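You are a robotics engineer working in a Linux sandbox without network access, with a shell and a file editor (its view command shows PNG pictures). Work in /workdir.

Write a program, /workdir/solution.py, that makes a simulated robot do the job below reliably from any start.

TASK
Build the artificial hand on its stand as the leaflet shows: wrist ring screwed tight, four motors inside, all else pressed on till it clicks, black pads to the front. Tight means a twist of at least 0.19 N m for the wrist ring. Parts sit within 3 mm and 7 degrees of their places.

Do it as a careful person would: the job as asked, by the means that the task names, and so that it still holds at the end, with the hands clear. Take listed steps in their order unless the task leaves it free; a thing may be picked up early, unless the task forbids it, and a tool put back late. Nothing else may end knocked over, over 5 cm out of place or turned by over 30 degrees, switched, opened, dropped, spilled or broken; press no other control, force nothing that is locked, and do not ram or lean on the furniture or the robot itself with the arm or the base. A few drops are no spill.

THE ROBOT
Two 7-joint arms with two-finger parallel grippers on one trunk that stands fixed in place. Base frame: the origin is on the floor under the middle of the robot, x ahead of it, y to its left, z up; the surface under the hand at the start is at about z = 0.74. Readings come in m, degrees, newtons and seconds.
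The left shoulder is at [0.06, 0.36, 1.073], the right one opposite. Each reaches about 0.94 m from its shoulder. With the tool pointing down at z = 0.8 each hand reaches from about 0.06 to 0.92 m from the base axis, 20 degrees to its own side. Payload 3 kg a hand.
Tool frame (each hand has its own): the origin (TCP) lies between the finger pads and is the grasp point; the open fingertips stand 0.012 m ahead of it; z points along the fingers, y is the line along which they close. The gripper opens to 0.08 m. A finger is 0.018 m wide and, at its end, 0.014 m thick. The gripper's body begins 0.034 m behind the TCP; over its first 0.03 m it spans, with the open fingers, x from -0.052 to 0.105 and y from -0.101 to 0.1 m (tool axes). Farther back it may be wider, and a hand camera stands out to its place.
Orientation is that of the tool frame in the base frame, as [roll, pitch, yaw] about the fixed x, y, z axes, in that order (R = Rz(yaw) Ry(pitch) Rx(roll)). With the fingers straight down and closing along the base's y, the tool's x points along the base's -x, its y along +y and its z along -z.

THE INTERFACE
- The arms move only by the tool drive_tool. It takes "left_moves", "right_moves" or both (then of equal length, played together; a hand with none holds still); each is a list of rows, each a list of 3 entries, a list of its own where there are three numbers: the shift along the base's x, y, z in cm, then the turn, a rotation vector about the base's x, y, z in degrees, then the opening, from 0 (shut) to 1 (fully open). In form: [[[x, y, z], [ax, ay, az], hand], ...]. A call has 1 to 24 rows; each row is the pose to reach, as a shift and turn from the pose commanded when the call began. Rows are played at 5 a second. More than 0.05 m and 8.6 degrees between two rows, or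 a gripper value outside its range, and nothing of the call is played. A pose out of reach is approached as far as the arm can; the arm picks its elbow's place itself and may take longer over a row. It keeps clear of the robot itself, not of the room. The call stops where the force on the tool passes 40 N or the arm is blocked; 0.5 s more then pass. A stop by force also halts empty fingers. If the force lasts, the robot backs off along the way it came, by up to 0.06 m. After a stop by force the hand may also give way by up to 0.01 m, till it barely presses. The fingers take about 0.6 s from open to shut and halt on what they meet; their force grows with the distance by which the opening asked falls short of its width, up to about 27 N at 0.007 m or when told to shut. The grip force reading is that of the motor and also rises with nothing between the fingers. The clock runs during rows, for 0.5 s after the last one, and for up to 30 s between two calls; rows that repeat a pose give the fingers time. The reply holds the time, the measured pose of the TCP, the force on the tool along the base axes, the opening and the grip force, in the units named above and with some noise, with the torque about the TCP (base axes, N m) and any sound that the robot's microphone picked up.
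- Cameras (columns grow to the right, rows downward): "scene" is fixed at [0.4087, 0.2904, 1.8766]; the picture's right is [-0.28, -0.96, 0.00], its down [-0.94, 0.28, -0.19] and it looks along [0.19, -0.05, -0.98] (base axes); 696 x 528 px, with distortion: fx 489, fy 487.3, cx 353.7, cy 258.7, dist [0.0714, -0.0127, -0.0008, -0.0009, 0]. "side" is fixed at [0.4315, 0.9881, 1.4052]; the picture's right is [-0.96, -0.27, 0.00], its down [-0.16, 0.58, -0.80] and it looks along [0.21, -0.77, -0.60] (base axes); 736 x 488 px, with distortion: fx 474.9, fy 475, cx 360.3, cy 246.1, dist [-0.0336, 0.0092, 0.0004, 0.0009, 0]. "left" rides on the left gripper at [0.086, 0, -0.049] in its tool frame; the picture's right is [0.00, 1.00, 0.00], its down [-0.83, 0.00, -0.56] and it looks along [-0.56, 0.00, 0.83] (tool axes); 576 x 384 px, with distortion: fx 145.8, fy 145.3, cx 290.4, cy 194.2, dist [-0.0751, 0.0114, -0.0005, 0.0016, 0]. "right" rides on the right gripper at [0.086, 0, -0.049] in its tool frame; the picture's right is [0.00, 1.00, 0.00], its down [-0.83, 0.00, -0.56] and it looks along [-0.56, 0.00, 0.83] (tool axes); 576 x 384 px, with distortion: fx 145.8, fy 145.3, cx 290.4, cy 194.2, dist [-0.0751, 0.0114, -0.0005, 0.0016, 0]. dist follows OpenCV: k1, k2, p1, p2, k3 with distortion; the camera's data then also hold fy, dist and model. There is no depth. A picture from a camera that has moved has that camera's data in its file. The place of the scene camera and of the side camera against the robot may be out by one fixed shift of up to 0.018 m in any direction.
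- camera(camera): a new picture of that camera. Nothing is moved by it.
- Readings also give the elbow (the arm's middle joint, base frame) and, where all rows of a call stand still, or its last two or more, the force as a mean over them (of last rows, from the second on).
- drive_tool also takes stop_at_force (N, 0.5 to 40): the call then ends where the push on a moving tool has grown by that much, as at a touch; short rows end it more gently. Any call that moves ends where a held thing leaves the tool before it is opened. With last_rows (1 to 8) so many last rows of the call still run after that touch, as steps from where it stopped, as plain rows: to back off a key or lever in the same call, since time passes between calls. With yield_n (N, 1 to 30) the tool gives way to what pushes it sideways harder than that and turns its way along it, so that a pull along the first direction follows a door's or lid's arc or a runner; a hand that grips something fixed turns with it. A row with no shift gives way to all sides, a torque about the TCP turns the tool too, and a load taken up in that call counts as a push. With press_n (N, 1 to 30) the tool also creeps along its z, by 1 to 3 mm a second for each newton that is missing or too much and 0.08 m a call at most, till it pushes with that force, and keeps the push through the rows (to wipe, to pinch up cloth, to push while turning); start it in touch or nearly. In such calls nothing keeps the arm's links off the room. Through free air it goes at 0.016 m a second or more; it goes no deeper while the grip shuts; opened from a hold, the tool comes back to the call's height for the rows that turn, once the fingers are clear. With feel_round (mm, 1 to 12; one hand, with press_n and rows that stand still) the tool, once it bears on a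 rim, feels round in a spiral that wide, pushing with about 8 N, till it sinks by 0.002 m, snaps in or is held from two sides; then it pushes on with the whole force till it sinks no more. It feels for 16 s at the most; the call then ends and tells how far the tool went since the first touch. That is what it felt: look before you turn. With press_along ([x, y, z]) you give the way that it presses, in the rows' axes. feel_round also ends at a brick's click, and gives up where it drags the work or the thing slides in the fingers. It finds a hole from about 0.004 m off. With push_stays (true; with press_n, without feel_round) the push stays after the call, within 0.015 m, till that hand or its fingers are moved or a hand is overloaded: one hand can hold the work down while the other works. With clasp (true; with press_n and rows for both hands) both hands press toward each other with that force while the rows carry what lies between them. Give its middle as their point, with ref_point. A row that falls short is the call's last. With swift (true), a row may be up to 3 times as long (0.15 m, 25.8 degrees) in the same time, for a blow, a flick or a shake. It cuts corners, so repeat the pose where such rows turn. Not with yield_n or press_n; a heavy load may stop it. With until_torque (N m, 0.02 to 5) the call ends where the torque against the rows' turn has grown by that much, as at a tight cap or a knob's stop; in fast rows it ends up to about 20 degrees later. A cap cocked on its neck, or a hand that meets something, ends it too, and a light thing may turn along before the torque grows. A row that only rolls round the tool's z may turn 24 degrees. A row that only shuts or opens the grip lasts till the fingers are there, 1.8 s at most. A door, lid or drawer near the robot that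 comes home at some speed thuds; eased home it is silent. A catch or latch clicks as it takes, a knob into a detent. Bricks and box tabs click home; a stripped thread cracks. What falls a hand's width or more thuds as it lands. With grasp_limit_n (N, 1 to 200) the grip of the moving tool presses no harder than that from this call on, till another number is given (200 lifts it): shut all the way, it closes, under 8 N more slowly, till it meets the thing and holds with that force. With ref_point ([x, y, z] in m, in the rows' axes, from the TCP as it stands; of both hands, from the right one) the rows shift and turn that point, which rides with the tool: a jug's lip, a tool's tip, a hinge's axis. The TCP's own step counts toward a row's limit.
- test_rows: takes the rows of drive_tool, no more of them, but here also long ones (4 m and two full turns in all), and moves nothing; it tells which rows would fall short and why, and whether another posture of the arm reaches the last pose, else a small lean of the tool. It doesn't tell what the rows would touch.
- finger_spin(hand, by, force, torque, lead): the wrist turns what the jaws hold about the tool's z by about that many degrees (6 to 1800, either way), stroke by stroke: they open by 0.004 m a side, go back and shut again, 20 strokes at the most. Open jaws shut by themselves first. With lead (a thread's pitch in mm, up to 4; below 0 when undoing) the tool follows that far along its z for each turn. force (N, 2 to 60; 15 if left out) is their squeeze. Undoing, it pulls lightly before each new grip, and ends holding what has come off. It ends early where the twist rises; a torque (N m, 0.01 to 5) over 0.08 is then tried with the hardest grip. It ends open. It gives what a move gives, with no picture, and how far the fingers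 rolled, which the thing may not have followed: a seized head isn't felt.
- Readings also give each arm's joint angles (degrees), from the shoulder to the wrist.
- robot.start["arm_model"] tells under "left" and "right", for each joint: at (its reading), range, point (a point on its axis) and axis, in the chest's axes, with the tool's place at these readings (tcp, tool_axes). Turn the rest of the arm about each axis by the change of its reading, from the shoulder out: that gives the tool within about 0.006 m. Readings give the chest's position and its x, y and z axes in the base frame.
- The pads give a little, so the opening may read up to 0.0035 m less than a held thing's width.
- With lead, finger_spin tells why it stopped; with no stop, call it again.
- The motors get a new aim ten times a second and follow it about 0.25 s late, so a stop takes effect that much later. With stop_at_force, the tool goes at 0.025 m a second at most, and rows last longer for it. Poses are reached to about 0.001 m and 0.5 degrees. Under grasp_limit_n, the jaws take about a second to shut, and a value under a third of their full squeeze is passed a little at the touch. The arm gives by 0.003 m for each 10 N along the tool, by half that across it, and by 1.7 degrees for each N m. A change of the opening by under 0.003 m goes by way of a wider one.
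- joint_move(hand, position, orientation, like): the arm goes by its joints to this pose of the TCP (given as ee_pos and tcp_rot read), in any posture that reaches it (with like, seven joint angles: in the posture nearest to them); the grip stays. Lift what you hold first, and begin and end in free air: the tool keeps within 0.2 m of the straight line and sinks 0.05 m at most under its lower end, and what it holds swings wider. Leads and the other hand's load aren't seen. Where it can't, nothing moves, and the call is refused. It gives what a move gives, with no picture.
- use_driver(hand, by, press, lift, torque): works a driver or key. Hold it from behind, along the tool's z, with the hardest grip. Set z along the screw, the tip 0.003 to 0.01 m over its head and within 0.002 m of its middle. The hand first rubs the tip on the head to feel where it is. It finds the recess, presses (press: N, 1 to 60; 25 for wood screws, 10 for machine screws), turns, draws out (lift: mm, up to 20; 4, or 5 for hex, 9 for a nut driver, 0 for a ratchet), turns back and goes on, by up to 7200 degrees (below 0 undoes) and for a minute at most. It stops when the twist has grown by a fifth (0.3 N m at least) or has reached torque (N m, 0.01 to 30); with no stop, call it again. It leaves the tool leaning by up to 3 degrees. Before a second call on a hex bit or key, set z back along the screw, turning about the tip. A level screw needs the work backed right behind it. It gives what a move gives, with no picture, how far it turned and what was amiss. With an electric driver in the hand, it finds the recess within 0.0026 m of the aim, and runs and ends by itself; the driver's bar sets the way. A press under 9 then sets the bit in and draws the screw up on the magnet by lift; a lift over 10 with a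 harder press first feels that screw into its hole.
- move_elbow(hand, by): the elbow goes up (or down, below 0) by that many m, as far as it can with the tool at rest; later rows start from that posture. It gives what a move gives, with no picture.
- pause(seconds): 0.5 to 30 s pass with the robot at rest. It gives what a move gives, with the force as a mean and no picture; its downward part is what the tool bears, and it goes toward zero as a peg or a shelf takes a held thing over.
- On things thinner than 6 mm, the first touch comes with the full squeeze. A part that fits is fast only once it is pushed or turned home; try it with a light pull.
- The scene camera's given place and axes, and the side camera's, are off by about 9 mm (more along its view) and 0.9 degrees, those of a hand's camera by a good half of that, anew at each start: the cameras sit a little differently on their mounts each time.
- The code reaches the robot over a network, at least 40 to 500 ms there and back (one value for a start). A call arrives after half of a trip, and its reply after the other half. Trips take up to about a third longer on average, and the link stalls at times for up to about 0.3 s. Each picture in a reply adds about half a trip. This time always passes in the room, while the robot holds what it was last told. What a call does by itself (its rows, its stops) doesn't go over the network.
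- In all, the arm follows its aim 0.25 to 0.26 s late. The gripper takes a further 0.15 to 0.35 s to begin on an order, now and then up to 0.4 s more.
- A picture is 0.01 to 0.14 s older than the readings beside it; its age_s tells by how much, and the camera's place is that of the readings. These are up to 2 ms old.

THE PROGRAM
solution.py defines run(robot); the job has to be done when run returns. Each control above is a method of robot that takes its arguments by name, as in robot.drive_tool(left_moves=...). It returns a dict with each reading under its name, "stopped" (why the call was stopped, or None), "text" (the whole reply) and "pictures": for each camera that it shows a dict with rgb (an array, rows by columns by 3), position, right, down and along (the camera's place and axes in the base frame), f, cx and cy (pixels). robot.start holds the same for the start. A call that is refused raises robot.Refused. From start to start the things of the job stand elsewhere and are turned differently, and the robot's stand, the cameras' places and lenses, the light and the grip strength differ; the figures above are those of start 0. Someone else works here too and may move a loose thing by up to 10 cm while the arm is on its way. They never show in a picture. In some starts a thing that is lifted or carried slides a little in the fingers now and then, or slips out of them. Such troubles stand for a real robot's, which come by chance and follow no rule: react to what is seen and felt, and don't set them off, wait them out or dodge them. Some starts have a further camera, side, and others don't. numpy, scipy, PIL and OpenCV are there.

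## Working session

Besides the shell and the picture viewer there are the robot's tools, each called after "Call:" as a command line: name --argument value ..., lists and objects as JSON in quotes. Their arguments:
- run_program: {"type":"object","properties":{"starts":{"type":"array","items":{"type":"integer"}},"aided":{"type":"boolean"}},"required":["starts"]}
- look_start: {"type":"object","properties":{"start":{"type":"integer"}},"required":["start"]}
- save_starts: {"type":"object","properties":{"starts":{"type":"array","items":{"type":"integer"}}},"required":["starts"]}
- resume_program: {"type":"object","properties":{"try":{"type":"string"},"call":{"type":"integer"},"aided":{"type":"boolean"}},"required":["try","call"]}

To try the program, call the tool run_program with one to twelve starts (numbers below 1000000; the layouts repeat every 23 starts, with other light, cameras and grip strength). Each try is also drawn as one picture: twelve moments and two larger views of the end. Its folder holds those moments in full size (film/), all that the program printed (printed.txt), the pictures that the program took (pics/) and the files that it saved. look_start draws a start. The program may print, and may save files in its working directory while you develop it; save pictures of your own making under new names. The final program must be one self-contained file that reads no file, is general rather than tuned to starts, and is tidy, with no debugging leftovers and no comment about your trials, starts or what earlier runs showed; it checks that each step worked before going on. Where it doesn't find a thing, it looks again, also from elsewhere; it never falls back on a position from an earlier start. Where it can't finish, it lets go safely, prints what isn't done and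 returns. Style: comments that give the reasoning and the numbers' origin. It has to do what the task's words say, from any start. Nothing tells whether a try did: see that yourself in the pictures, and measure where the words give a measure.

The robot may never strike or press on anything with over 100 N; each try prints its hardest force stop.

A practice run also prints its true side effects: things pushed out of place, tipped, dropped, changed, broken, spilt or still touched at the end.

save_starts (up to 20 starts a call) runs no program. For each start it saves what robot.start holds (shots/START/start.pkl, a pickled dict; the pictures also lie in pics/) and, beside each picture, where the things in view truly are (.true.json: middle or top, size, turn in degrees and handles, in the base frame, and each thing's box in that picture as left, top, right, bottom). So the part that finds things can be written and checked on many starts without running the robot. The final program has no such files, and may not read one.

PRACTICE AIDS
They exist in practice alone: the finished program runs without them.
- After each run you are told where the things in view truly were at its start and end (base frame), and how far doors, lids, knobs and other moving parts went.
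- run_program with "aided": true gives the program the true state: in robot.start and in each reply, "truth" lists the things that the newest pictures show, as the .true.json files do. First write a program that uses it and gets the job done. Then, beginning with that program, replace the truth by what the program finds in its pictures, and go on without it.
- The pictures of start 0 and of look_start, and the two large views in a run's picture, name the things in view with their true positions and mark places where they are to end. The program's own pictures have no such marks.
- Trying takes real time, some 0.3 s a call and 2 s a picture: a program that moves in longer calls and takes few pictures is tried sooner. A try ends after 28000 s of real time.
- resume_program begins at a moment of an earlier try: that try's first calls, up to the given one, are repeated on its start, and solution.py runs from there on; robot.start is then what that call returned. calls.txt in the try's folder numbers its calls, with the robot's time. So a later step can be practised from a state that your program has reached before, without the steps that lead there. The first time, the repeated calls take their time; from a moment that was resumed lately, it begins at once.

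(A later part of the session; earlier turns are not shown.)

```bash
cd /workdir; cat dev/rec.py dev/kin.py dev/build.py dev/tr.sh
```

```text
import pickle, time as _time, traceback as _tb
_T=open('trace.txt','w'); _S={'n':0,'r':None,'truth':[]}
def tr(*a):
    print('%4d %6.1f'%(_S['n'],(_S['r'] or {}).get('time',0)),*a,file=_T,flush=True)
def _slim(r):
    r=dict(r)
    if r.get('pictures'): r['pictures']={k:{**p,'rgb':cv2.imencode('.png',p['rgb'])[1]} for k,p in r['pictures'].items()}
    return r
class Recorder:
    def __init__(s,robot):
        s.r=robot; s.start=robot.start; s.Refused=robot.Refused; s.f=open('log.pkl','wb')
        pickle.dump(('start',{},robot.start),s.f)
    def __getattr__(s,name):
        def call(**k):
            r=getattr(s.r,name)(**k); _S['n']+=1; pickle.dump((name,k,_slim(r)),s.f); s.f.flush()
            if 'left_ee_pos' in r: _S['r']=r
            if r.get('truth'): _S['truth']=r['truth']
            opts={a:b for a,b in k.items() if 'moves' not in a and a!='press_along'}
            if name!='camera' and (opts or r.get('stopped') or r.get('heard') or any('reach' in x for x in r)):
                h=k.get('hand') or ('left' if 'left_moves' in k else 'right')
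                tr('      .',name[:5],opts,'pos',(np.array(r[h+'_ee_pos'])*1e3).round(1),'F',r[h+'_ft_force'],r.get(h+'_mean force',''),'w %.1f'%(r[h+'_width']*1e3),str(r.get('stopped'))[-60:],r.get('heard',''),[(x,r[x]) for x in r if 'reach' in x or 'went' in x or 'rolled' in x])
            return r
        return call
_TN={'finger motor':'motor','hand palm':'palm','thumb end':'thumb tip'}
def _true(kind,pose):
    c=[t for t in _S['truth'] if _TN.get(t['name'],t['name'])==kind.name]
    if not c: return ''
    m=carry(pose,kind.shape.middle[None])[0]; t=min(c,key=lambda t:np.linalg.norm(m-t['centre']))
    return 'est-true %s yaw %.1f tilt %.1f/%s'%(((m-t['centre'])*1e3).round(1),wrap(np.degrees(np.arctan2(pose[1,0],pose[0,0]))-t['yaw']),np.degrees(np.arccos(pose[2,2].clip(-1,1))),t['tilt'])
def _vec(M): return np.round(np.r_[M[:3,3]*1e3,np.degrees(rotation_vector(M[:3,:3]))],1)
def _desc(m):
    f=lambda T:'%.0f/%.0f'%(lean_and_heading(T)[1],np.degrees(np.linalg.norm(lean_and_heading(T)[0])))
    return f"{m.arm.side[0]} {m.thing.kind.name} {m.thing.middle.round(3)} z{np.degrees(np.arccos(m.thing.pose[2,2].clip(-1,1))):.0f} pick {f(m.pick)} o{(m.pick_opening-m.width)*1e3:.0f} put {f(m.put)} o{(m.put_opening-m.width)*1e3:.0f} tcp{(inverse(m.held)[:3,3]*1e3).round()} w{m.width*1e3:.0f} c{m.cost:.1f}{'' if m.skew is None else ' SKEW'+str(np.degrees(rotation_vector(m.skew[:3,:3])).round())} -> {m.goal[:3,3].round(3)}"
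def _wrap(cls,name,after=None,before=None):
    f=getattr(cls,name)
    def g(s,*a,**k):
        b=before(s,*a) if before else None
        try: r=f(s,*a,**k)
        except Trouble as t: tr('   !!',name,t); raise
        if after:
            try: after(s,r,b,*a)
            except Exception: tr(_tb.format_exc())
        return r
    setattr(cls,name,g)
def _state(s,tag):
    sc=s.scene; pickle.dump(dict(tag=tag,n=_S['n'],err=[c.error for c in s.cameras.values()],col=[c.table_colour for c in s.cameras.values()],things=[(t.kind.name,t.pose,t.built) for t in sc.things[1:]],leaf=(sc.things[0].shape.pieces[0]/MM,sc.things[0].pose),**({'maps':(sc.beyond,sc.top,sc.floor)} if tag=='stock' else {})),_ST); _ST.flush()
_ST=open('states.pkl','wb')
np.set_printoptions(suppress=True,linewidth=250)
_wrap(Job,'next_move',lambda s,r,b,*a:(tr('MOVE' if r[1] else 'STAGE',_desc(r[0])),_state(s,'move')))
_wrap(Worker,'take_stock',lambda s,r,b:(tr('stock',_vec(r.pose),'missing',[k.name for k in s.scene.missing()]),_state(s,'stock')))
_wrap(Builder,'confirm',lambda s,r,b,t,v:tr('   confirm moved',_vec(inverse(b)@t.pose),_true(t.kind,t.pose)),lambda s,t,v:t.pose)
_wrap(Builder,'pick',lambda s,r,b,m:tr('   picked w %.1f'%(m.arm.width*1e3)))
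_wrap(Builder,'regard_held',lambda s,r,b:tr('   held moved',_vec(inverse(b)@s.move.held),_true(s.move.thing.kind,s.move.arm.pose@s.move.held),'| plan',_true(s.move.thing.kind,s.move.arm.pose@b)),lambda s:s.move.held)
_wrap(Builder,'lower_onto',lambda s,r,b,st:tr('   touch - home',((s.move.arm.pose-r)[:3,3]*1e3).round(1),'home',(r[:3,3]*1e3).round(1)))
_wrap(Builder,'let_go',lambda s,r,b,*a:tr('   let go',_true(b.thing.kind,b.goal)),lambda s,*a:s.move)
_wrap(Scene,'drop_moved',lambda s,r,b,*a:r and tr('   moved:',[(t.kind.name,t.middle.round(3)) for t in r]))
_wrap(Scene,'search',lambda s,r,b,*a:tr('   search found',[(t.kind.name,t.middle.round(3).tolist(),'?'*int(t.doubtful)) for t in s.things if t not in b][:4],'missing',[k.name for k in s.missing()]),lambda s,*a:list(s.things))
for _n in('press_on','screw_on','set_down','put_aside'): _wrap(Builder,_n)
def recorded(f):
    def g(robot):
        t=_time.time(); c=_time.process_time()
        try: f(Recorder(robot))
        except Exception: print(_tb.format_exc())
        print('real s',round(_time.time()-t),'cpu',round(_time.process_time()-c),'robot s',_S['r']['time'],'calls',_S['n'])
    return g
"planner test with a robot that only has kinematics"
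from det import *
import traceback
class Fake:
    Refused=Replay.Refused
    def __init__(s,start): s.start=start; s.r=dict(start); s.t=0; s.calls=0
    def drive_tool(s,**k):
        side='left' if 'left_moves' in k else 'right'; a=s.job.arms[side=='right']; rows=k[side+'_moves']; P=a.pose
        Q=np.array([frame(rotation(np.radians(r[1]))@P[:3,:3],P[:3,3]+np.array(r[0])/100) for r in rows]); A=np.concatenate([P[None],Q])
        assert distance(A[1:],A[:-1]).max()<0.0501 and angle_between(A[1:],A[:-1]).max()<8.6 and len(rows)<=24,(distance(A[1:],A[:-1]).max(),angle_between(A[1:],A[:-1]).max())
        s.t+=0.2*len(rows)+0.9; s.calls+=1; s.top=max(getattr(s,'top',0),Q[:,2,3].max()*(s.job.move is not None))
        s.r=dict(s.r); s.r.update({side+'_ee_pos':Q[-1,:3,3].tolist(),side+'_tcp_rot':Rotation.from_matrix(Q[-1,:3,:3]).as_euler('xyz',degrees=True).tolist(),side+'_joint angles':np.degrees(a.solve(Q[-1:])[0][0]).tolist(),'stopped':None,side+'_width':max(rows[-1][2]*0.08,s.job.width)})
        return s.r
class NoView:
    def aim(s,t): return t
def desc(m):
    f=lambda T:'%.0f/%.0f'%(lean_and_heading(T)[1],np.degrees(np.linalg.norm(lean_and_heading(T)[0])))
    return f"{m.arm.side[0]} {m.thing.kind.name} {m.thing.middle[:2].round(2)} z{np.degrees(np.arccos(m.thing.pose[2,2].clip(-1,1))):.0f} pick {f(m.pick)} o{(m.pick_opening-m.width)*1e3:.0f} put {f(m.put)} o{(m.put_opening-m.width)*1e3:.0f} tcp{(inverse(m.held)[:3,3]*1e3).round()} w{m.width*1e3:.0f} c{m.cost:.1f}{'' if m.skew is None else ' SKEW'+str(np.degrees(rotation_vector(m.skew[:3,:3])).round())}"
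class KJob(Job):
    width=0
    def take_stock(s):
        for a in s.arms: s.park(a)
        return s.scene.of_kind('stand')[0]
    def confirm(s,t,v): s.width=s.cur.width
    def regard_held(s): pass
    def find_missing(s):
        s.lost.clear()
        if s.scene.missing() and s.cur and s.cur.thing not in s.scene.things: t=s.cur.thing; t.pose=lay_flat(t.kind,t.pose)[0]; t.pose=raised(t.pose,TABLE-t.foot); s.scene.things.append(t)
    def press_on(s,step): s.lower_onto(step); s.let_go(0.03)
    screw_on=press_on
    def let_go(s,r): s.width=0; super().let_go(r)
    def next_move(s,step,place):
        m,f=super().next_move(step,place); s.cur=m; s.log.append((f,m.cost,desc(m)+('' if f else f' -> {m.goal[:2,3].round(2)} z{np.degrees(np.arccos(m.goal[2,2].clip(-1,1))):.0f}'))); return m,f
def sim(st,verbose,tweak=None):
    link,arms,cams,V,sc=cached(st); R=Fake(link.robot.start); j=KJob(R); R.job=j; j.scene=j.planner.scene=sc; j.log=[]; j.cur=None; t0=time.time()
    for c in j.cameras.values(): c.shoot=NoView
    for k,n in sc.missing().items():
        P={1:shift(0.58,0.6,TABLE),16:shift(0.752,0.112,0.752)@about('z',177),20:shift(0.771,0.13,0.752)@about('z',115)}[st]; sc.things.append(Thing(k,P@k.rests[0]))
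    if tweak: tweak(sc)
    try: j.run(); j.finish()
    except Exception: print(traceback.format_exc()[-300:])
    print(st,'done',j.done,'stagings',sum(not f for f,_,_ in j.log),'worst %.1f'%max([c for f,c,_ in j.log if f]+[0]),'robot s %.0f'%R.t,'calls',R.calls,'cpu %.0f'%(time.time()-t0),'top %.2f'%R.top,flush=True)
    for f,c,d in j.log:
        if verbose>1 or (verbose and not f): print('   ',d)
    return j
if __name__=='__main__':
    for st in map(int,sys.argv[2:]): sim(st,int(sys.argv[1]))
import glob,sys
parts=sorted(glob.glob('/workdir/src/[0-9]*.py'))
src='\n\n'.join(open(p).read() for p in parts)
open('/workdir/dev/sol.py','w').write(src)
if len(sys.argv)>1:
    if sys.argv[1]!='final': src+='\n\n'+open('/workdir/dev/rec.py').read()+'\n\n'+(open(sys.argv[1]).read() if sys.argv[1]!='rec' else '')+'\nrun=recorded(run)\n'
    open('/workdir/solution.py','w').write(src)
#!/bin/bash
sed -e 's/ose now lies on the row.s line, as far along as the tool got/TOUCH/; s/the left tool went since the first touch/went/; s/the right tool went since the first touch/went/; s/; the commanded pose is now the measured one//; s/stop_at_force/sf/; s/ None//g; s/ \[\]//g; s/      \. drive//; s/est-true/E/g; s/  */ /g' /workdir/runs/$1*/trace.txt | cut -c1-200
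```

```bash
cd /workdir; cat src/40_views*
```

```text
# ------------------------------------------------------------------------------------------
# Pictures of the hand cameras, and the fit of a shape's outline to their edges
# ------------------------------------------------------------------------------------------

class Camera:
    """The camera on one hand. `error` is how it truly sits on its mount, found from its own pictures."""

    def __init__(self, arm):
        self.arm = arm
        picture = arm.link.robot.start['pictures'][arm.side]
        self.size = np.array(picture['rgb'].shape[1::-1])
        self.matrix = np.array([[picture['f'], 0, picture['cx']], [0, picture['fy'], picture['cy']], [0, 0, 1]])
        self.distortion = np.array(picture['dist'], float)
        self.error = np.eye(4)
        self.mounts = []
        self.table_colour = None
        self.hand_depths = {}
        columns, rows = np.meshgrid(*map(np.arange, self.size))
        self.rays = self.directions(np.stack([columns, rows], -1)).astype(np.float32)

    def directions(self, pixels):
        flat = cv2.undistortPointsIter(pixels.reshape(-1, 1, 2).astype(float), self.matrix, self.distortion,
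                                       None, None, (cv2.TERM_CRITERIA_COUNT, 20, 0))[:, 0]
        return unit(np.c_[flat, np.ones(len(flat))]).reshape(pixels.shape[:-1] + (3,))

    def project(self, points):
        """Pixels of points in the camera's frame. Points behind it land far outside the picture."""
        depth = np.maximum(points[..., 2], 1 * MM)
        x, y = points[..., 0] / depth, points[..., 1] / depth
        k1, k2, p1, p2, k3 = self.distortion.tolist()
        (fx, _, cx), (_, fy, cy), _ = self.matrix.tolist()
        r2 = np.minimum(x * x + y * y, 25)
        scale = 1 + r2 * (k1 + r2 * (k2 + r2 * k3))
        return np.stack([fx * (x * scale + 2 * p1 * x * y + p2 * (r2 + 2 * x * x)) + cx,
                         fy * (y * scale + 2 * p2 * x * y + p1 * (r2 + 2 * y * y)) + cy], -1)

    @property
    def mount(self):
        """The camera's stated pose in the tool frame, averaged over the rounded readings."""
        mean = np.mean(self.mounts, 0)
        return frame(square_up(mean[:3, :3]), mean[:3, 3])

    def hand_depth(self, width):
        """For each pixel, the distance to the hand itself; endless where the view is free."""
        key = round(width / MM)
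        if key not in self.hand_depths:
            hand, pose = Shape(finger_pieces(key * MM) + HAND_PIECES[:1]), self.mount @ self.error
            rays = self.rays[::2, ::2] @ pose[:3, :3].T
            depth = hand.cast(pose[:3, 3], rays.reshape(-1, 3))[1].reshape(rays.shape[:2])
            depth = ndimage.minimum_filter(depth, 5)  # a margin for the blur and the model's roughness
            self.hand_depths[key] = cv2.resize(depth, tuple(self.size), interpolation=cv2.INTER_NEAREST)
        return self.hand_depths[key]

    def shoot(self):
        picture = self.arm.link.call('camera', camera=self.arm.side)['pictures'][self.arm.side]
        view = View(self, picture)
        self.mounts.append(inverse(self.arm.pose) @ view.stated)
        return view


class View:
    def __init__(self, camera, picture):
        self.camera, self.rgb, self.width = camera, picture['rgb'], camera.arm.width
        axes = np.array([picture['right'], picture['down'], picture['along']]).T
        self.stated = frame(square_up(axes), picture['position'])

    @property
    def pose(self):
        return self.stated @ self.camera.error

    @property
    def tool(self):
        return self.stated @ inverse(self.camera.mount)

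    def locate(self, points, depth=None):
        """Where points of the base frame show: flat pixel index, distance, and whether they are in sight."""
        pose = self.pose.astype(np.float32)
        local = (points.astype(np.float32) - pose[:3, 3]) @ pose[:3, :3]
        pixels = np.rint(self.camera.project(local)).astype(int)
        column, row = pixels[..., 0], pixels[..., 1]
        width, height = self.camera.size
        inside = (column > 2) & (row > 2) & (column < width - 3) & (row < height - 3)
        index = np.where(inside, row * width + column, 0)
        span = np.sqrt((local * local).sum(-1))
        if depth is None:
            depth = self.camera.hand_depth(self.width)
        return index, span, inside & (span < depth.ravel()[index] + 3 * MM)


def edge_offsets(view, pixels, normals, reach, inner, outer):
    """Looks across each outline point for the nearest strong edge: its offset in pixels and a weight."""
    steps = np.arange(-reach - 1, reach + 1.01, 0.5)
    profile = 0
    for aside in (-0.6, 0.6):
        at = (pixels + aside * normals[:, ::-1] * [1, -1])[:, None] + steps[:, None] * normals[:, None]
        profile = profile + cv2.remap(view.rgb, *at.astype(np.float32).transpose(2, 0, 1), cv2.INTER_CUBIC) / 2
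    change, steps = profile[:, 2:] - profile[:, :-2], steps[1:-1]
    light = change.mean(-1)
    hue = np.linalg.norm(change - light[..., None], axis=-1)
    # Next to a black piece only an edge that is dark on that side counts.
    light = np.where((inner == 'black')[:, None], np.maximum(light, 0), light)
    light = np.where((outer == 'black')[:, None], np.minimum(light, 0), light)
    strength = np.hypot(light, 2 * hue)
    peak = (strength[:, 1:-1] >= strength[:, :-2]) & (strength[:, 1:-1] > strength[:, 2:])
    merit = peak * np.sqrt(strength[:, 1:-1]) * np.exp(-0.5 * (steps[1:-1] / (0.7 * reach)) ** 2)
    k, i = merit.argmax(1) + 1, np.arange(len(pixels))
    before, top, after = strength[i, k - 1], strength[i, k], strength[i, k + 1]
    offsets = steps[k] + np.clip(0.25 * (before - after) / np.minimum(before - 2 * top + after, -1e-6), -0.5, 0.5)
    return offsets, peak.any(1) * top ** 2 / (top ** 2 + 10 ** 2)  # the grain is a few grey levels


def measure_outline(shape, pose, view, reach, others=()):
    """Compares the outline of a shape with a picture. `others` are things that may hide it.

    Gives the outline points (base frame), how fast their offsets change as they move, the
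    offsets in pixels and their weights.
    """
    camera, eye = view.camera, view.pose[:3, 3]
    own_eye = carry(inverse(pose), eye[None])[0]
    step = 2 * np.linalg.norm(own_eye - shape.middle) / camera.matrix[0, 0]
    points, outward, inner, outer = shape.outline(own_eye, max(step, shape.radius / 25))
    sunk = (inner == 'mirror') & (points[:, 2] < 11 * MM)  # a motor's foot may be hidden in a rack
    points, outward = carry(pose, points), outward @ pose[:3, :3].T
    seen = view.locate(points)[2] & ~sunk
    sight = unit(carry(pose, shape.middle[None])[0] - eye)
    for other in others:
        if np.linalg.norm(np.cross(other.middle - eye, sight)) < shape.radius + other.shape.radius:
            back = inverse(other.pose)
            origin = carry(back, eye[None])[0]
            seen &= other.shape.cast(origin, carry(back, points) - origin)[1] > 0.99
    if not seen.any():
        return np.zeros((0, 3)), np.zeros((0, 3)), np.zeros(0), np.zeros(0)
    points, outward = points[seen], outward[seen]
    probes = camera.project(carry(inverse(view.pose), points[:, None] + 1e-5 * np.eye(4, 3)))
    pixels, rates = probes[:, 3], (probes[:, :3] - probes[:, 3:]) / 1e-5
    along = (np.cross(outward, points - eye)[..., None] * rates).sum(1)
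    normals = unit(along[:, ::-1] * [1, -1])
    rates = (rates * normals[:, None]).sum(2)
    sign = np.sign((rates * outward).sum(1))[:, None]
    return (points, sign * rates) + edge_offsets(view, pixels, sign * normals, reach, inner[seen], outer[seen])


def trust(offsets, weights, reach):
    """Weights that let stray edges count little and no single picture count too much."""
    weights = weights / (1 + (offsets / (reach / 3)) ** 2)
    return weights * min(1, 60 / max(weights.sum(), 1e-9))


def moved_about(pose, centre, step):
    """A pose after a small step, given in the base's axes and turning about `centre`."""
    return shift(*centre) @ nudge(step) @ shift(*-centre) @ pose


def fit_outline(shape, pose, views, others=(), spread=(10, 10, 10, 10, 10, 20), reaches=(4, 3, 2, 2, 1.5), axes=np.eye(3)):
    """Moves a shape until its outline lies on the edges of the pictures.

    `spread` tells how far it may be off along and about `axes`, in mm and degrees. Returns the
    pose, and the share of the outline that has an edge within a pixel.
    """
    basis = np.kron(np.eye(2), axes) * np.r_[np.array(spread[:3]) * MM, np.radians(spread[3:])]
    gone, support = np.zeros(6), 0
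    for reach in reaches:
        centre = carry(pose, shape.middle[None])[0]
        normal, right, near = np.eye(6), -gone, []
        for view in views:
            points, rates, offsets, weights = measure_outline(shape, pose, view, reach, others)
            rows = np.c_[rates, np.cross(points - centre, rates)] @ basis
            near.extend((np.abs(offsets) < 1) * weights)
            weights = trust(offsets, weights, reach)
            normal, right = normal + rows.T @ (weights[:, None] * rows), right + rows.T @ (weights * offsets)
        step = np.linalg.solve(normal, right)
        pose, gone, support = moved_about(pose, centre, basis @ step), gone + step, np.sum(near) / (len(near) + 5)
    return pose, support


def match_features(views):
    """Rays that meet the same feature in two pictures: the numbers of both views, and both rays in their cameras."""
    sift, features = cv2.SIFT_create(contrastThreshold=0.02, enable_precise_upscale=True), {}
    for k, view in enumerate(views):
        free = ndimage.binary_erosion(np.isinf(view.camera.hand_depth(view.width)), iterations=10)
        marks, codes = sift.detectAndCompute(cv2.cvtColor(view.rgb, cv2.COLOR_RGB2GRAY), free.astype(np.uint8))
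        small = [n for n, mark in enumerate(marks) if mark.size < 8]  # large blobs shift with the perspective
        if len(small) > 5:
            features[k] = view.camera.directions(np.array([marks[n].pt for n in small])), codes[small]
    numbers, rays = [], []
    for i, j in itertools.combinations(features, 2):
        if 0.02 < distance(views[i].pose, views[j].pose) < 0.45:
            for best, second in cv2.BFMatcher().knnMatch(features[i][1], features[j][1], k=2):
                if best.distance < 0.7 * second.distance:
                    numbers.append((i, j))
                    rays.append((features[i][0][best.queryIdx], features[j][0][best.trainIdx]))
    if len(numbers) < 100:
        raise Trouble('the pictures have too little in common to calibrate the cameras')
    return np.array(numbers), np.array(rays)


def meet_rays(views, numbers, rays):
    """For pairs of rays: by how many pixels they miss each other, where they come closest, and if that is well defined."""
    poses = np.array([view.pose for view in views])[numbers]
    (o1, o2), (d1, d2) = poses[..., :3, 3].swapaxes(0, 1), (poses[..., :3, :3] @ rays[..., None])[..., 0].swapaxes(0, 1)
    n1, n2, across = np.cross(o2 - o1, d1), np.cross(o2 - o1, d2), np.cross(d1, d2)
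    gaps = views[0].camera.matrix[0, 0] * (n1 * d2).sum(1) / np.sqrt((n1 ** 2).sum(1) + (n2 ** 2).sum(1))
    sine = np.maximum(np.linalg.norm(across, axis=1), 1e-6)
    spans = np.array([(n2 * across).sum(1), (n1 * across).sum(1)]) / sine ** 2
    return gaps, o1 + spans[0, :, None] * d1, (sine > 0.1) & (spans.min(0) > 0.06)


MOUNT_SPREAD = np.r_[[5 * MM] * 3, np.radians([0.5] * 3)]  # of a hand camera, from the robot's description


def calibrate_on_features(cameras, views):
    """Finds how the cameras sit on their mounts, so that matched rays meet. Returns where they meet."""
    numbers, rays = match_features(views)
    gaps, _, defined = meet_rays(views, numbers, rays)
    likely = defined & (np.abs(gaps) < 12)  # a mount three spreads off shifts a near feature that far
    numbers, rays = numbers[likely], rays[likely]

    def misses(steps):
        for camera, step in zip(cameras, steps.reshape(-1, 6)):
            camera.error = nudge(step * MOUNT_SPREAD)
        return np.r_[meet_rays(views, numbers, rays)[0], 0.1 * steps]

    def descend(steps):
        for tolerance in (1.5, 0.6, 0.25):  # pixels
            result = least_squares(misses, steps, loss='cauchy', f_scale=tolerance, max_nfev=15)
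            steps = result.x
        return result

    # Half of the matches are wrong, so the search can get stuck: it starts from several guesses.
    guesses = np.random.default_rng(0).normal(size=(3, 6 * len(cameras)))
    misses(min(map(descend, np.r_[0 * guesses[:1], guesses, -guesses]), key=lambda result: result.cost).x)
    for camera in cameras:
        camera.hand_depths.clear()
    gaps, points, _ = meet_rays(views, numbers, rays)
    return points[np.abs(gaps) < 0.6]


def calibrate_on_things(cameras, things):
    """Refines the cameras' mounts together with the poses of things, from the outlines in their pictures."""
    size = 6 * len(cameras)
    # What stands on the table keeps its height, which fixes the cameras' height too. In a rack, motors stand 2 mm higher.
    grounded = [thing.foot < TABLE + 4 * MM and thing.kind.name != 'motor' for thing in things]
    spreads = [[0.01, 0.01, 1e-5 if fixed else 0.01, 1e-5, 1e-5, 0.3] for fixed in grounded]
    for thing, fixed in zip(things, grounded):
        thing.pose = raised(thing.pose, (TABLE - thing.foot) * fixed)
    for reach in (2.5, 2, 1.5, 1.5):
        prior = np.r_[np.tile(MOUNT_SPREAD, len(cameras)), np.ravel(spreads)]
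        normal, right = np.diag(prior ** -2), np.zeros(len(prior))
        for k, thing in enumerate(things):
            for view in thing.views:
                others = [other for other in things if other is not thing]
                points, rates, offsets, weights = measure_outline(thing.shape, thing.pose, view, reach, others)
                axes, eye = view.pose[:3, :3], view.pose[:3, 3]
                rows = np.c_[-rates @ axes, -np.cross(points - eye, rates) @ axes, rates, np.cross(points - thing.middle, rates)]
                index = np.r_[6 * cameras.index(view.camera) + np.arange(6), size + 6 * k + np.arange(6)]
                weights = trust(offsets, weights, reach)
                normal[np.ix_(index, index)] += rows.T @ (weights[:, None] * rows)
                right[index] += rows.T @ (weights * offsets)
        steps = np.linalg.solve(normal, right).reshape(-1, 6)
        for camera, step in zip(cameras, steps):
            camera.error = camera.error @ nudge(step)
        for thing, step in zip(things, steps[len(cameras):]):
            thing.pose = moved_about(thing.pose, thing.middle, step)
```

```bash
cd /workdir; cat src/50_finding*; cat dev/det.py
```

```text
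# ------------------------------------------------------------------------------------------
# Finding things by their colours
# ------------------------------------------------------------------------------------------

# Mean and spread of (lightness, warmth, greenness), all counted from the table's colour in the same
# camera, which takes out the light and the colour cast. The spreads are two to three standard deviations.
COLOURS = {
    'table': ((0, 0.01, 0), (0.7, 0.11, 0.08)),
    'wood': ((0, 0.87, 0.03), (0.8, 0.22, 0.08)),
    'white': ((0.3, 0.39, -0.02), (0.7, 0.16, 0.1)),
    'steel': ((0.2, 0.4, -0.02), (0.85, 0.17, 0.1)),
    'dark': ((-0.6, 0.26, -0.03), (0.65, 0.12, 0.1)),
    'black': ((-1.25, 0.34, -0.03), (0.85, 0.35, 0.2)),
    'mirror': ((-0.5, 0.3, 0), (0.9, 0.7, 0.2)),
    'blue': ((-0.5, -1.15, 0.02), (1.2, 0.75, 0.25)),
    'yellow': ((-0.2, 1.45, 0.38), (1.0, 0.75, 0.25)),
    'gold': ((-0.3, 1.6, 0.33), (1.0, 0.85, 0.25)),
    'orange': ((-0.2, 1.6, -0.02), (1.0, 0.6, 0.15)),
    'any': ((0, 0, 0), (99, 99, 99))}
SIGHT = 0.36  # beyond this a finger link is under 8 pixels wide

ORIGIN = np.array([0.2, -0.8])  # the maps cover what the arms can reach, and a margin
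EXTENT = np.array([1.0, 1.8])
CELL = 2 * MM
FLAT = np.full(np.rint(EXTENT / CELL).astype(int), TABLE, np.float32)  # heights of a bare table


def colour_features(rgb):
    red, green, blue = np.moveaxis(np.log(rgb.astype(np.float32) + 8), -1, 0)
    return np.stack([(red + green + blue) / 3, red - blue, green - (red + blue) / 2], -1)


def grid(cell, height):
    x, y = (np.arange(cell / 2, size, cell) + start for start, size in zip(ORIGIN, EXTENT))
    return np.stack(np.meshgrid(x, y, [height], indexing='ij'), -1)[:, :, 0]


def look_up(chart, points):
    """The values of a map under points; beyond the map, those of its border."""
    scale = np.float32(chart.shape[0] / EXTENT[0])
    i, j = (np.clip(((points[..., k] - np.float32(ORIGIN[k])) * scale).astype(np.int32), 0, chart.shape[k] - 1) for k in (0, 1))
    return chart[i, j]


def room_around(mask):
    """For each cell of a map, the distance to the nearest one outside the mask."""
    return cv2.distanceTransform(mask.astype(np.uint8), cv2.DIST_L2, 5) * (EXTENT[0] / mask.shape[0])


def learn_table_colour(camera, views):
    """The bare table fills most of what lies right under the camera over the work area."""
    cells = grid(5 * CELL, TABLE).reshape(-1, 3)
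    cells = cells[(cells[:, 0] > 0.55) & (cells[:, 0] < 0.88)]
    colours = []
    for view in views:
        index, span, seen = view.locate(cells)
        colours.append(colour_features(view.rgb.reshape(-1, 3)[index[seen & (span < 0.28)]]))
    colours = np.vstack(colours)
    camera.table_colour = np.median(colours[colours[:, 1] < np.percentile(colours[:, 1], 70)], 0)


class Evidence:
    """One picture sorted by colour, with how well each pixel is accounted for so far (0 to 1)."""

    def __init__(self, view):
        self.view = view
        features = colour_features(cv2.GaussianBlur(view.rgb.astype(np.float32), (3, 3), 0.6))
        features = (features - view.camera.table_colour).reshape(-1, 3).T.astype(np.float32)
        self.fits = np.empty((len(COLOURS), features.shape[1]), np.float16)
        for k, (mean, spread) in enumerate(COLOURS.values()):
            self.fits[k] = np.exp(-0.5 * sum(((f - m) / s) ** 2 for f, m, s in zip(features, mean, spread)) ** 2)
        mirror = list(COLOURS).index('mirror')  # a motor's can also takes on the colours around it
        self.fits[mirror] = np.maximum(self.fits[mirror], np.maximum(self.fit('table'), self.fit('wood')))
        self.depth = view.camera.hand_depth(view.width).ravel().copy()
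        self.background = self.known = None

    def fit(self, material):
        return self.fits[list(COLOURS).index(material)]

    def set_background(self, beyond):
        """Table and racks account for their own colours; what lies beyond the table top may have any."""
        pose = self.view.pose.astype(np.float32)
        rays = self.view.camera.rays.reshape(-1, 3) @ pose[:3, :3].T
        ground = pose[:3, 3] + rays * ((TABLE - pose[2, 3]) / np.minimum(rays[:, 2:], -1e-3))
        self.background = np.maximum(np.maximum(self.fit('table'), self.fit('wood')),
                                     np.where(look_up(beyond, ground), 0.8, 0.35)).astype(np.float32)
        self.known = self.background.copy()

    def account_for(self, thing):
        camera = inverse(thing.pose) @ self.view.pose
        middle = carry(inverse(camera), thing.shape.middle[None])[0]
        rays, span = self.view.camera.rays.reshape(-1, 3), np.linalg.norm(middle)
        cone = np.sqrt(1 - (thing.shape.radius / span) ** 2) if span > thing.shape.radius else -1
        near = np.flatnonzero(rays @ unit(middle).astype(np.float32) > cone)
        if len(near):
            piece, depth = thing.shape.cast(camera[:3, 3], rays[near] @ camera[:3, :3].T)
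            front = depth < self.depth[near]
            near, colour = near[front], colour_numbers(thing.shape.materials[:-1])[piece[front]]
            self.depth[near] = depth[front]
            self.known[near] = np.maximum(self.fits[colour, near], self.background[near])

    def gain(self, kind, poses, thinning=1, afresh=False):
        """For each pose of a part: the pixels that it accounts for better than before, and all that it covers."""
        points, normals, materials = (column[::thinning] for column in kind.skin)
        poses, eye = poses.astype(np.float32), self.view.pose[:3, 3].astype(np.float32)
        points = carry(poses, points.astype(np.float32))
        index, span, seen = self.view.locate(points, self.depth)
        facing = ((eye - points) * (normals.astype(np.float32) @ np.swapaxes(poses[:, :3, :3], 1, 2))).sum(-1)
        counted = (materials != 'any') & ~(afresh & (materials == 'black'))  # a glossy pad can pass for bare table
        area = seen * counted * np.maximum(facing, 0) / (span * (span ** 2 + 0.1 ** 2))
        area *= thinning * (kind.spacing * self.view.camera.matrix[0, 0]) ** 2
        better = self.fits[colour_numbers(materials), index] - (self.background if afresh else self.known)[index]
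        return np.array([(area * better).sum(1), area @ np.where(materials == 'mirror', 0.2, 1)])


def colour_numbers(materials):
    return np.array([list(COLOURS).index(material) for material in materials])


def chart_bare_table(evidence):
    """Maps of the cells in which some picture shows the bare table, and of those that any picture shows."""
    cells = grid(CELL, TABLE)
    bare, shown = np.zeros((2,) + cells.shape[:2])
    for item in evidence:
        window = np.ix_(*(np.abs(line - at) < SIGHT for line, at in zip((cells[:, 0, 0], cells[0, :, 1]), item.view.pose[:2, 3])))
        index, span, seen = item.view.locate(cells[window], item.depth)
        weight = (seen & (span < 1.3 * SIGHT)) / span ** 2
        bare[window] += weight * (item.fit('table')[index] > 0.5)
        shown[window] += weight
    return bare > 0.2 * shown + 1e-6, shown > 0


def nearest(evidence, point, count):
    """The pictures that show a point from nearest by."""
    ranked = []
    for k, item in enumerate(evidence):
        _, span, seen = item.view.locate(point + 12 * MM * np.r_[np.eye(3), -np.eye(3)])
        if seen.sum() >= 2 and span.mean() < SIGHT + 0.06:
            ranked.append((span.mean() / np.sqrt(seen.mean()), k))
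    return [evidence[k] for _, k in sorted(ranked)[:count]]


def likely_spots(evidence, kind, area, count):
    """Where the pictures agree that something of a part's colour is, of which nothing is known yet."""
    cell, best = 2 * CELL, 0
    inside = look_up(area, grid(cell, TABLE))
    for height in (8, 18, 30, 42):
        points = grid(cell, TABLE + height * MM)[inside]
        total, weights = np.zeros((2, len(points)))
        for item in evidence:
            near = np.flatnonzero(np.abs(points[:, 1] - item.view.pose[1, 3]) < SIGHT)
            index, span, seen = item.view.locate(points[near], item.depth)
            weight = (seen & (span < SIGHT + 0.06)) / (span ** 2 + 0.1 ** 2)
            fit = item.fit(kind.colour)[index]
            if 'black' in kind.shape.materials:
                fit = np.maximum(fit, 0.6 * item.fit('black')[index])
            total[near] += weight * (fit - item.known[index])
            weights[near] += weight
        chart = np.zeros(inside.shape)
        chart[inside] = np.maximum(total / (weights + 20), 0)  # 20 is the weight of one picture from 0.2 m
        best = np.maximum(best, ndimage.gaussian_filter(chart, kind.shape.radius / 6 / cell))
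    peaks = (best == ndimage.maximum_filter(best, 2 * int(kind.shape.radius / 2 / cell) + 1)) & (best > 0.04)
    return grid(cell, TABLE)[peaks][np.argsort(-best[peaks])[:count]]


SUPPORTS = (0, 11 * MM)  # the table; a rack or the stand's plate


def best_poses(evidence, kind, spot):
    """Tries a part near a spot in all its resting poses and headings, from coarse to fine steps.

    Gives the best pose, and the best in another way of resting if that comes close.
    """
    def poses_of(trials):
        x, y, heading, support, rest = trials.T
        return frame(place=np.c_[x, y, TABLE + support]) @ about('z', heading) @ kind.rests[rest.astype(int)]

    def ranked(trials, thinning):
        poses = poses_of(trials)
        gains = sum(item.gain(kind, poses, thinning)[0] for item in evidence)
        return trials[np.argsort(-gains)], -np.sort(-gains)

    def refined(trials):
        for level, kept in ((2, 5), (4, 2), (8, 1)):
            around = np.array(list(itertools.product(*[(-1, 0, 1)] * 3, [0], [0]))) * [step, step, turn, 0, 0] / level
            trials, gains = ranked((trials[:kept, None] + around).reshape(-1, 5), 2 if level == 2 else 1)
        return gains[0], poses_of(trials[:1])[0]

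    step, turn = kind.shape.radius / 4, 30
    steps = step * np.array([(i, j) for i in range(-2, 3) for j in range(-2, 3) if i * i + j * j <= 5])
    trials = np.array([(*(spot[:2] + aside), heading, support, rest) for aside in steps for heading in range(0, 360, turn)
                       for support in SUPPORTS for rest in range(len(kind.rests))])
    trials, gains = ranked(ranked(trials, 8)[0][:300], 2)
    if gains[0] <= 0:
        return []
    ways = list(dict.fromkeys(map(tuple, trials[:, 3:])))
    ways = ways[:3] + [way for way in ways[3:] if way[1] == 0]  # standing upright is always tried
    results = sorted((refined(trials[(trials[:, 3:] == way).all(1)]) for way in ways), key=lambda result: -result[0])
    return [pose for gain, pose in results[:2] if gain > 0.85 * results[0][0]]


def lay_flat(kind, pose):
    """The pose tipped onto the nearest face on which the part can rest, and by how many degrees."""
    downs = (kind.twins[:, None, :3, :3] @ -kind.rests[None, :, 2, :3, None]).reshape(-1, 3) @ pose[:3, :3].T
    down = downs[downs[:, 2].argmin()]
    angle = np.arccos(np.clip(-down[2], -1, 1))
    middle = carry(pose, kind.shape.middle[None])[0]
    return moved_about(pose, middle, np.r_[0, 0, 0, angle * unit(np.cross(down, [0, 0, -1]))]), np.degrees(angle)


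def settle(thing, others):
    """Fits a thing to its pictures. Unless it clearly leans, it rests on a face, which pins its tilt and height.

    Returns the share of its outline that the pictures bear out, less a fifth if it leans.
    """
    free, free_support = fit_outline(thing.shape, thing.pose, thing.views, others, spread=(6, 6, 3, 4, 4, 15))
    thing.pose, lean = lay_flat(thing.kind, free)
    on_table = thing.foot < TABLE + 1.1 * MM
    thing.pose = raised(thing.pose, (TABLE - thing.foot) * on_table)
    thing.pose, support = fit_outline(thing.shape, thing.pose, thing.views, others, reaches=(2, 1.5),
                                      spread=(3, 3, 0 if on_table else 3, 0, 0, 10))
    if lean > 4 and support < 0.8 * free_support:
        thing.pose, support = free, 0.8 * free_support
    return support


def refit(item, kind, poses, others, **options):
    """Fits a part to one picture from several first guesses, of which the first is the likeliest.

    Edges and colours count alike. Returns the best pose, and the share of its outline that is borne out.
    """
    poses, supports = map(np.array, zip(*(fit_outline(kind.shape, pose, [item.view], others, **options) for pose in poses)))
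    gains, areas = item.gain(kind, poses)
    best = (supports + gains / (areas.max() + 20) + 0.08 * (np.arange(len(poses)) == 0)).argmax()
    return poses[best], supports[best]


class Guess(Thing):
    """A thing as some pictures suggest it."""

    def __init__(self, kind, pose, evidence, others):
        super().__init__(kind, pose, [item.view for item in evidence])
        self.evidence, self.challenged = evidence, False
        self.support = settle(self, others)

    def merit(self):
        """Joins what speaks for it: the edges along its outline, and the pixels that it accounts for.

        Real parts come to 0.2 and more. A white part on the steel plate has only its edges.
        """
        gain, area = np.array([item.gain(self.kind, self.pose[None])[:, 0] for item in self.evidence]).T
        if self.support < 0.27 or (gain / (area + 40)).min() < -0.3:
            return 0
        return self.support * (gain.sum() / (area.sum() + 20) + 0.3) * (1 if self.upright else 0.93)

    def rivals(self, kinds, others):
        """What it could be mistaken for: a part of the same size, turned by quarters or end for end."""
        for kind, flip, turn in itertools.product(kinds, (0, 180), range(0, 360, 90)):
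            same = kind is self.kind and flip == turn == 0
            if not same and kind.holds and kind.twins is not ANY_TURN and abs(kind.shape.radius / self.shape.radius - 1) < 0.3:
                pose = self.pose @ shift(*self.shape.middle) @ about('x', flip) @ about('z', turn) @ shift(*-kind.shape.middle)
                pose, lean = lay_flat(kind, pose)
                if lean < 20:
                    yield Guess(kind, raised(pose, self.foot - Thing(kind, pose).foot), self.evidence, others)


def find_things(evidence, wanted, known, area):
    """Finds up to `wanted[kind]` more things of each of some kinds that have the same colour.

    Each spot is tried as every kind. The best guess is taken once it has stood up to its rivals,
    and then hides what lies behind it from the other guesses.
    """
    found, kinds = [], list(wanted)

    def lacking(kind):
        return wanted[kind] - sum(thing.kind is kind for thing in found)

    for turn in range(3):
        spots = list(likely_spots(evidence, kinds[0], area, sum(map(lacking, kinds)) + 3))
        if turn == 2:  # on the stand's plate, colour may tell too little
            plate = about('z', np.arange(0, 360, 30)) @ offset(40, 0, 0)
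            spots = [spot for thing in known if thing.kind.name == 'stand' and kinds[0].colour == 'white'
                     for spot in (thing.pose @ plate)[:, :3, 3]]
        guesses = []
        for spot in spots:
            near = nearest(evidence, spot + [0, 0, 0.025], 7)
            guesses += [Guess(kind, pose, near, known + found) for kind in filter(lacking, kinds) if near
                        for pose in best_poses(near, kind, spot)]
        while True:
            guesses = [guess for guess in guesses if guess.merit() > 0.12
                       and not any(overlap(guess, thing) for thing in known + found)]
            best = max((guess for guess in guesses if lacking(guess.kind)), key=Guess.merit, default=None)
            if best is None:
                break
            if not best.challenged:
                rivals = list(best.rivals(kinds, known + found))
                for guess in rivals + [best]:
                    guess.challenged = True
                guesses += rivals
                continue
            guesses.remove(best)
            merit = best.merit()
            if merit > 0.19:
                unlike = [(guess.merit(), guess.kind) for guess in guesses if overlap(guess, best) and (
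                    guess.kind is not best.kind or angle_between(guess.pose, best.pose @ best.kind.twins).min() > 20)]
                # If it looks more like a kind of which all are known, one of those may be the mistake.
                for thing in known + found:
                    thing.doubtful |= any(kind is thing.kind is not best.kind and other > 1.1 * merit for other, kind in unlike)
                found.append(Thing(best.kind, best.pose, best.views))
                found[-1].doubtful = merit < max([0.23] + [1.15 * other for other, _ in unlike])
                for item in evidence:
                    item.account_for(best)
        if not any(map(lacking, kinds)):
            break
    return found


def overlap(a, b):
    points = carry(inverse(b.pose) @ a.pose, np.vstack([a.kind.skin[0], a.shape.middle]))
    return (b.shape.depth_inside(points) > 3 * MM).any()
from data import *
TN={'finger motor':'motor','hand palm':'palm','thumb end':'thumb tip'}
def errors(things,truth):
    out=[]; used=set()
    for t in truth:
        n=TN.get(t['name'],t['name']); c=[x for x in things if x.kind.name==n]
        if not c: out.append(f'MISSING {n}'); continue
        x=min(c,key=lambda x:np.linalg.norm(x.middle-t['centre'])); d=(x.middle-t['centre'])*1e3
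        tilt=np.degrees(np.arccos(np.clip(x.pose[2,2],-1,1))); dy=wrap(np.degrees(np.arctan2(x.pose[1,0],x.pose[0,0]))-t['yaw']) if len(x.kind.twins)==1 and tilt<20 else 0
        if np.abs(d).max()>2 or abs(dy)>4 or abs(tilt-t['tilt'])>4: out.append(f"{n} {t['centre']} d{d.round(1)} yaw{dy:.0f} tilt{tilt:.0f}/{t['tilt']}")
    for k in KINDS.values():
        if sum(x.kind is k for x in things)!=k.count: out.append(f'COUNT {k.name}')
    return out
def detect(st):
    link,arms,cams,V,truth=survey(st); sc=Scene(); sc.take_stock(list(cams.values()),V); sc.face_stand(sc.of_kind('stand')[0]); sc.moved=sc.drop_moved(V)
    out=dict(err=[c.error for c in cams.values()],col=[c.table_colour for c in cams.values()],things=[(t.kind.name,t.pose,[V.index(v) for v in t.views]) for t in sc.things[1:]],leaf=(sc.things[0].shape.pieces[0]/MM,sc.things[0].pose),maps=(sc.beyond,sc.top,sc.floor))
    pickle.dump(out,open(f'/workdir/dev/cache/{st}.pkl','wb'))
    return sc,truth
def cached(st):
    link,arms,cams,V,truth=survey(st); c=pickle.load(open(f'/workdir/dev/cache/{st}.pkl','rb')); sc=Scene()
    for cam,e,col in zip(cams.values(),c['err'],c['col']): cam.error=e; cam.table_colour=col
    sc.things=[Thing(Kind('leaflet',Shape([('any',c['leaf'][0])]),rests=np.eye(4)[None]),c['leaf'][1])]+[Thing(KINDS[n],P,[V[i] for i in vi]) for n,P,vi in c['things']]
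    sc.beyond,sc.top,sc.floor=c['maps']
    return link,arms,cams,V,sc
if __name__=='__main__':
    for st in map(int,sys.argv[1:]):
        t0=time.time(); sc,truth=detect(st); T=sc.things[1:]
        S=sc.of_kind('stand')[0].pose
        print(st,round(time.time()-t0),'s stand',(S[:2,3]*1e3).round(1),np.degrees(np.arctan2(S[1,0],S[0,0])).round(1),'doubt',[t.kind.name for t in T if t.doubtful],'moved',[t.kind.name for t in sc.moved],errors(T,truth),flush=True)
```

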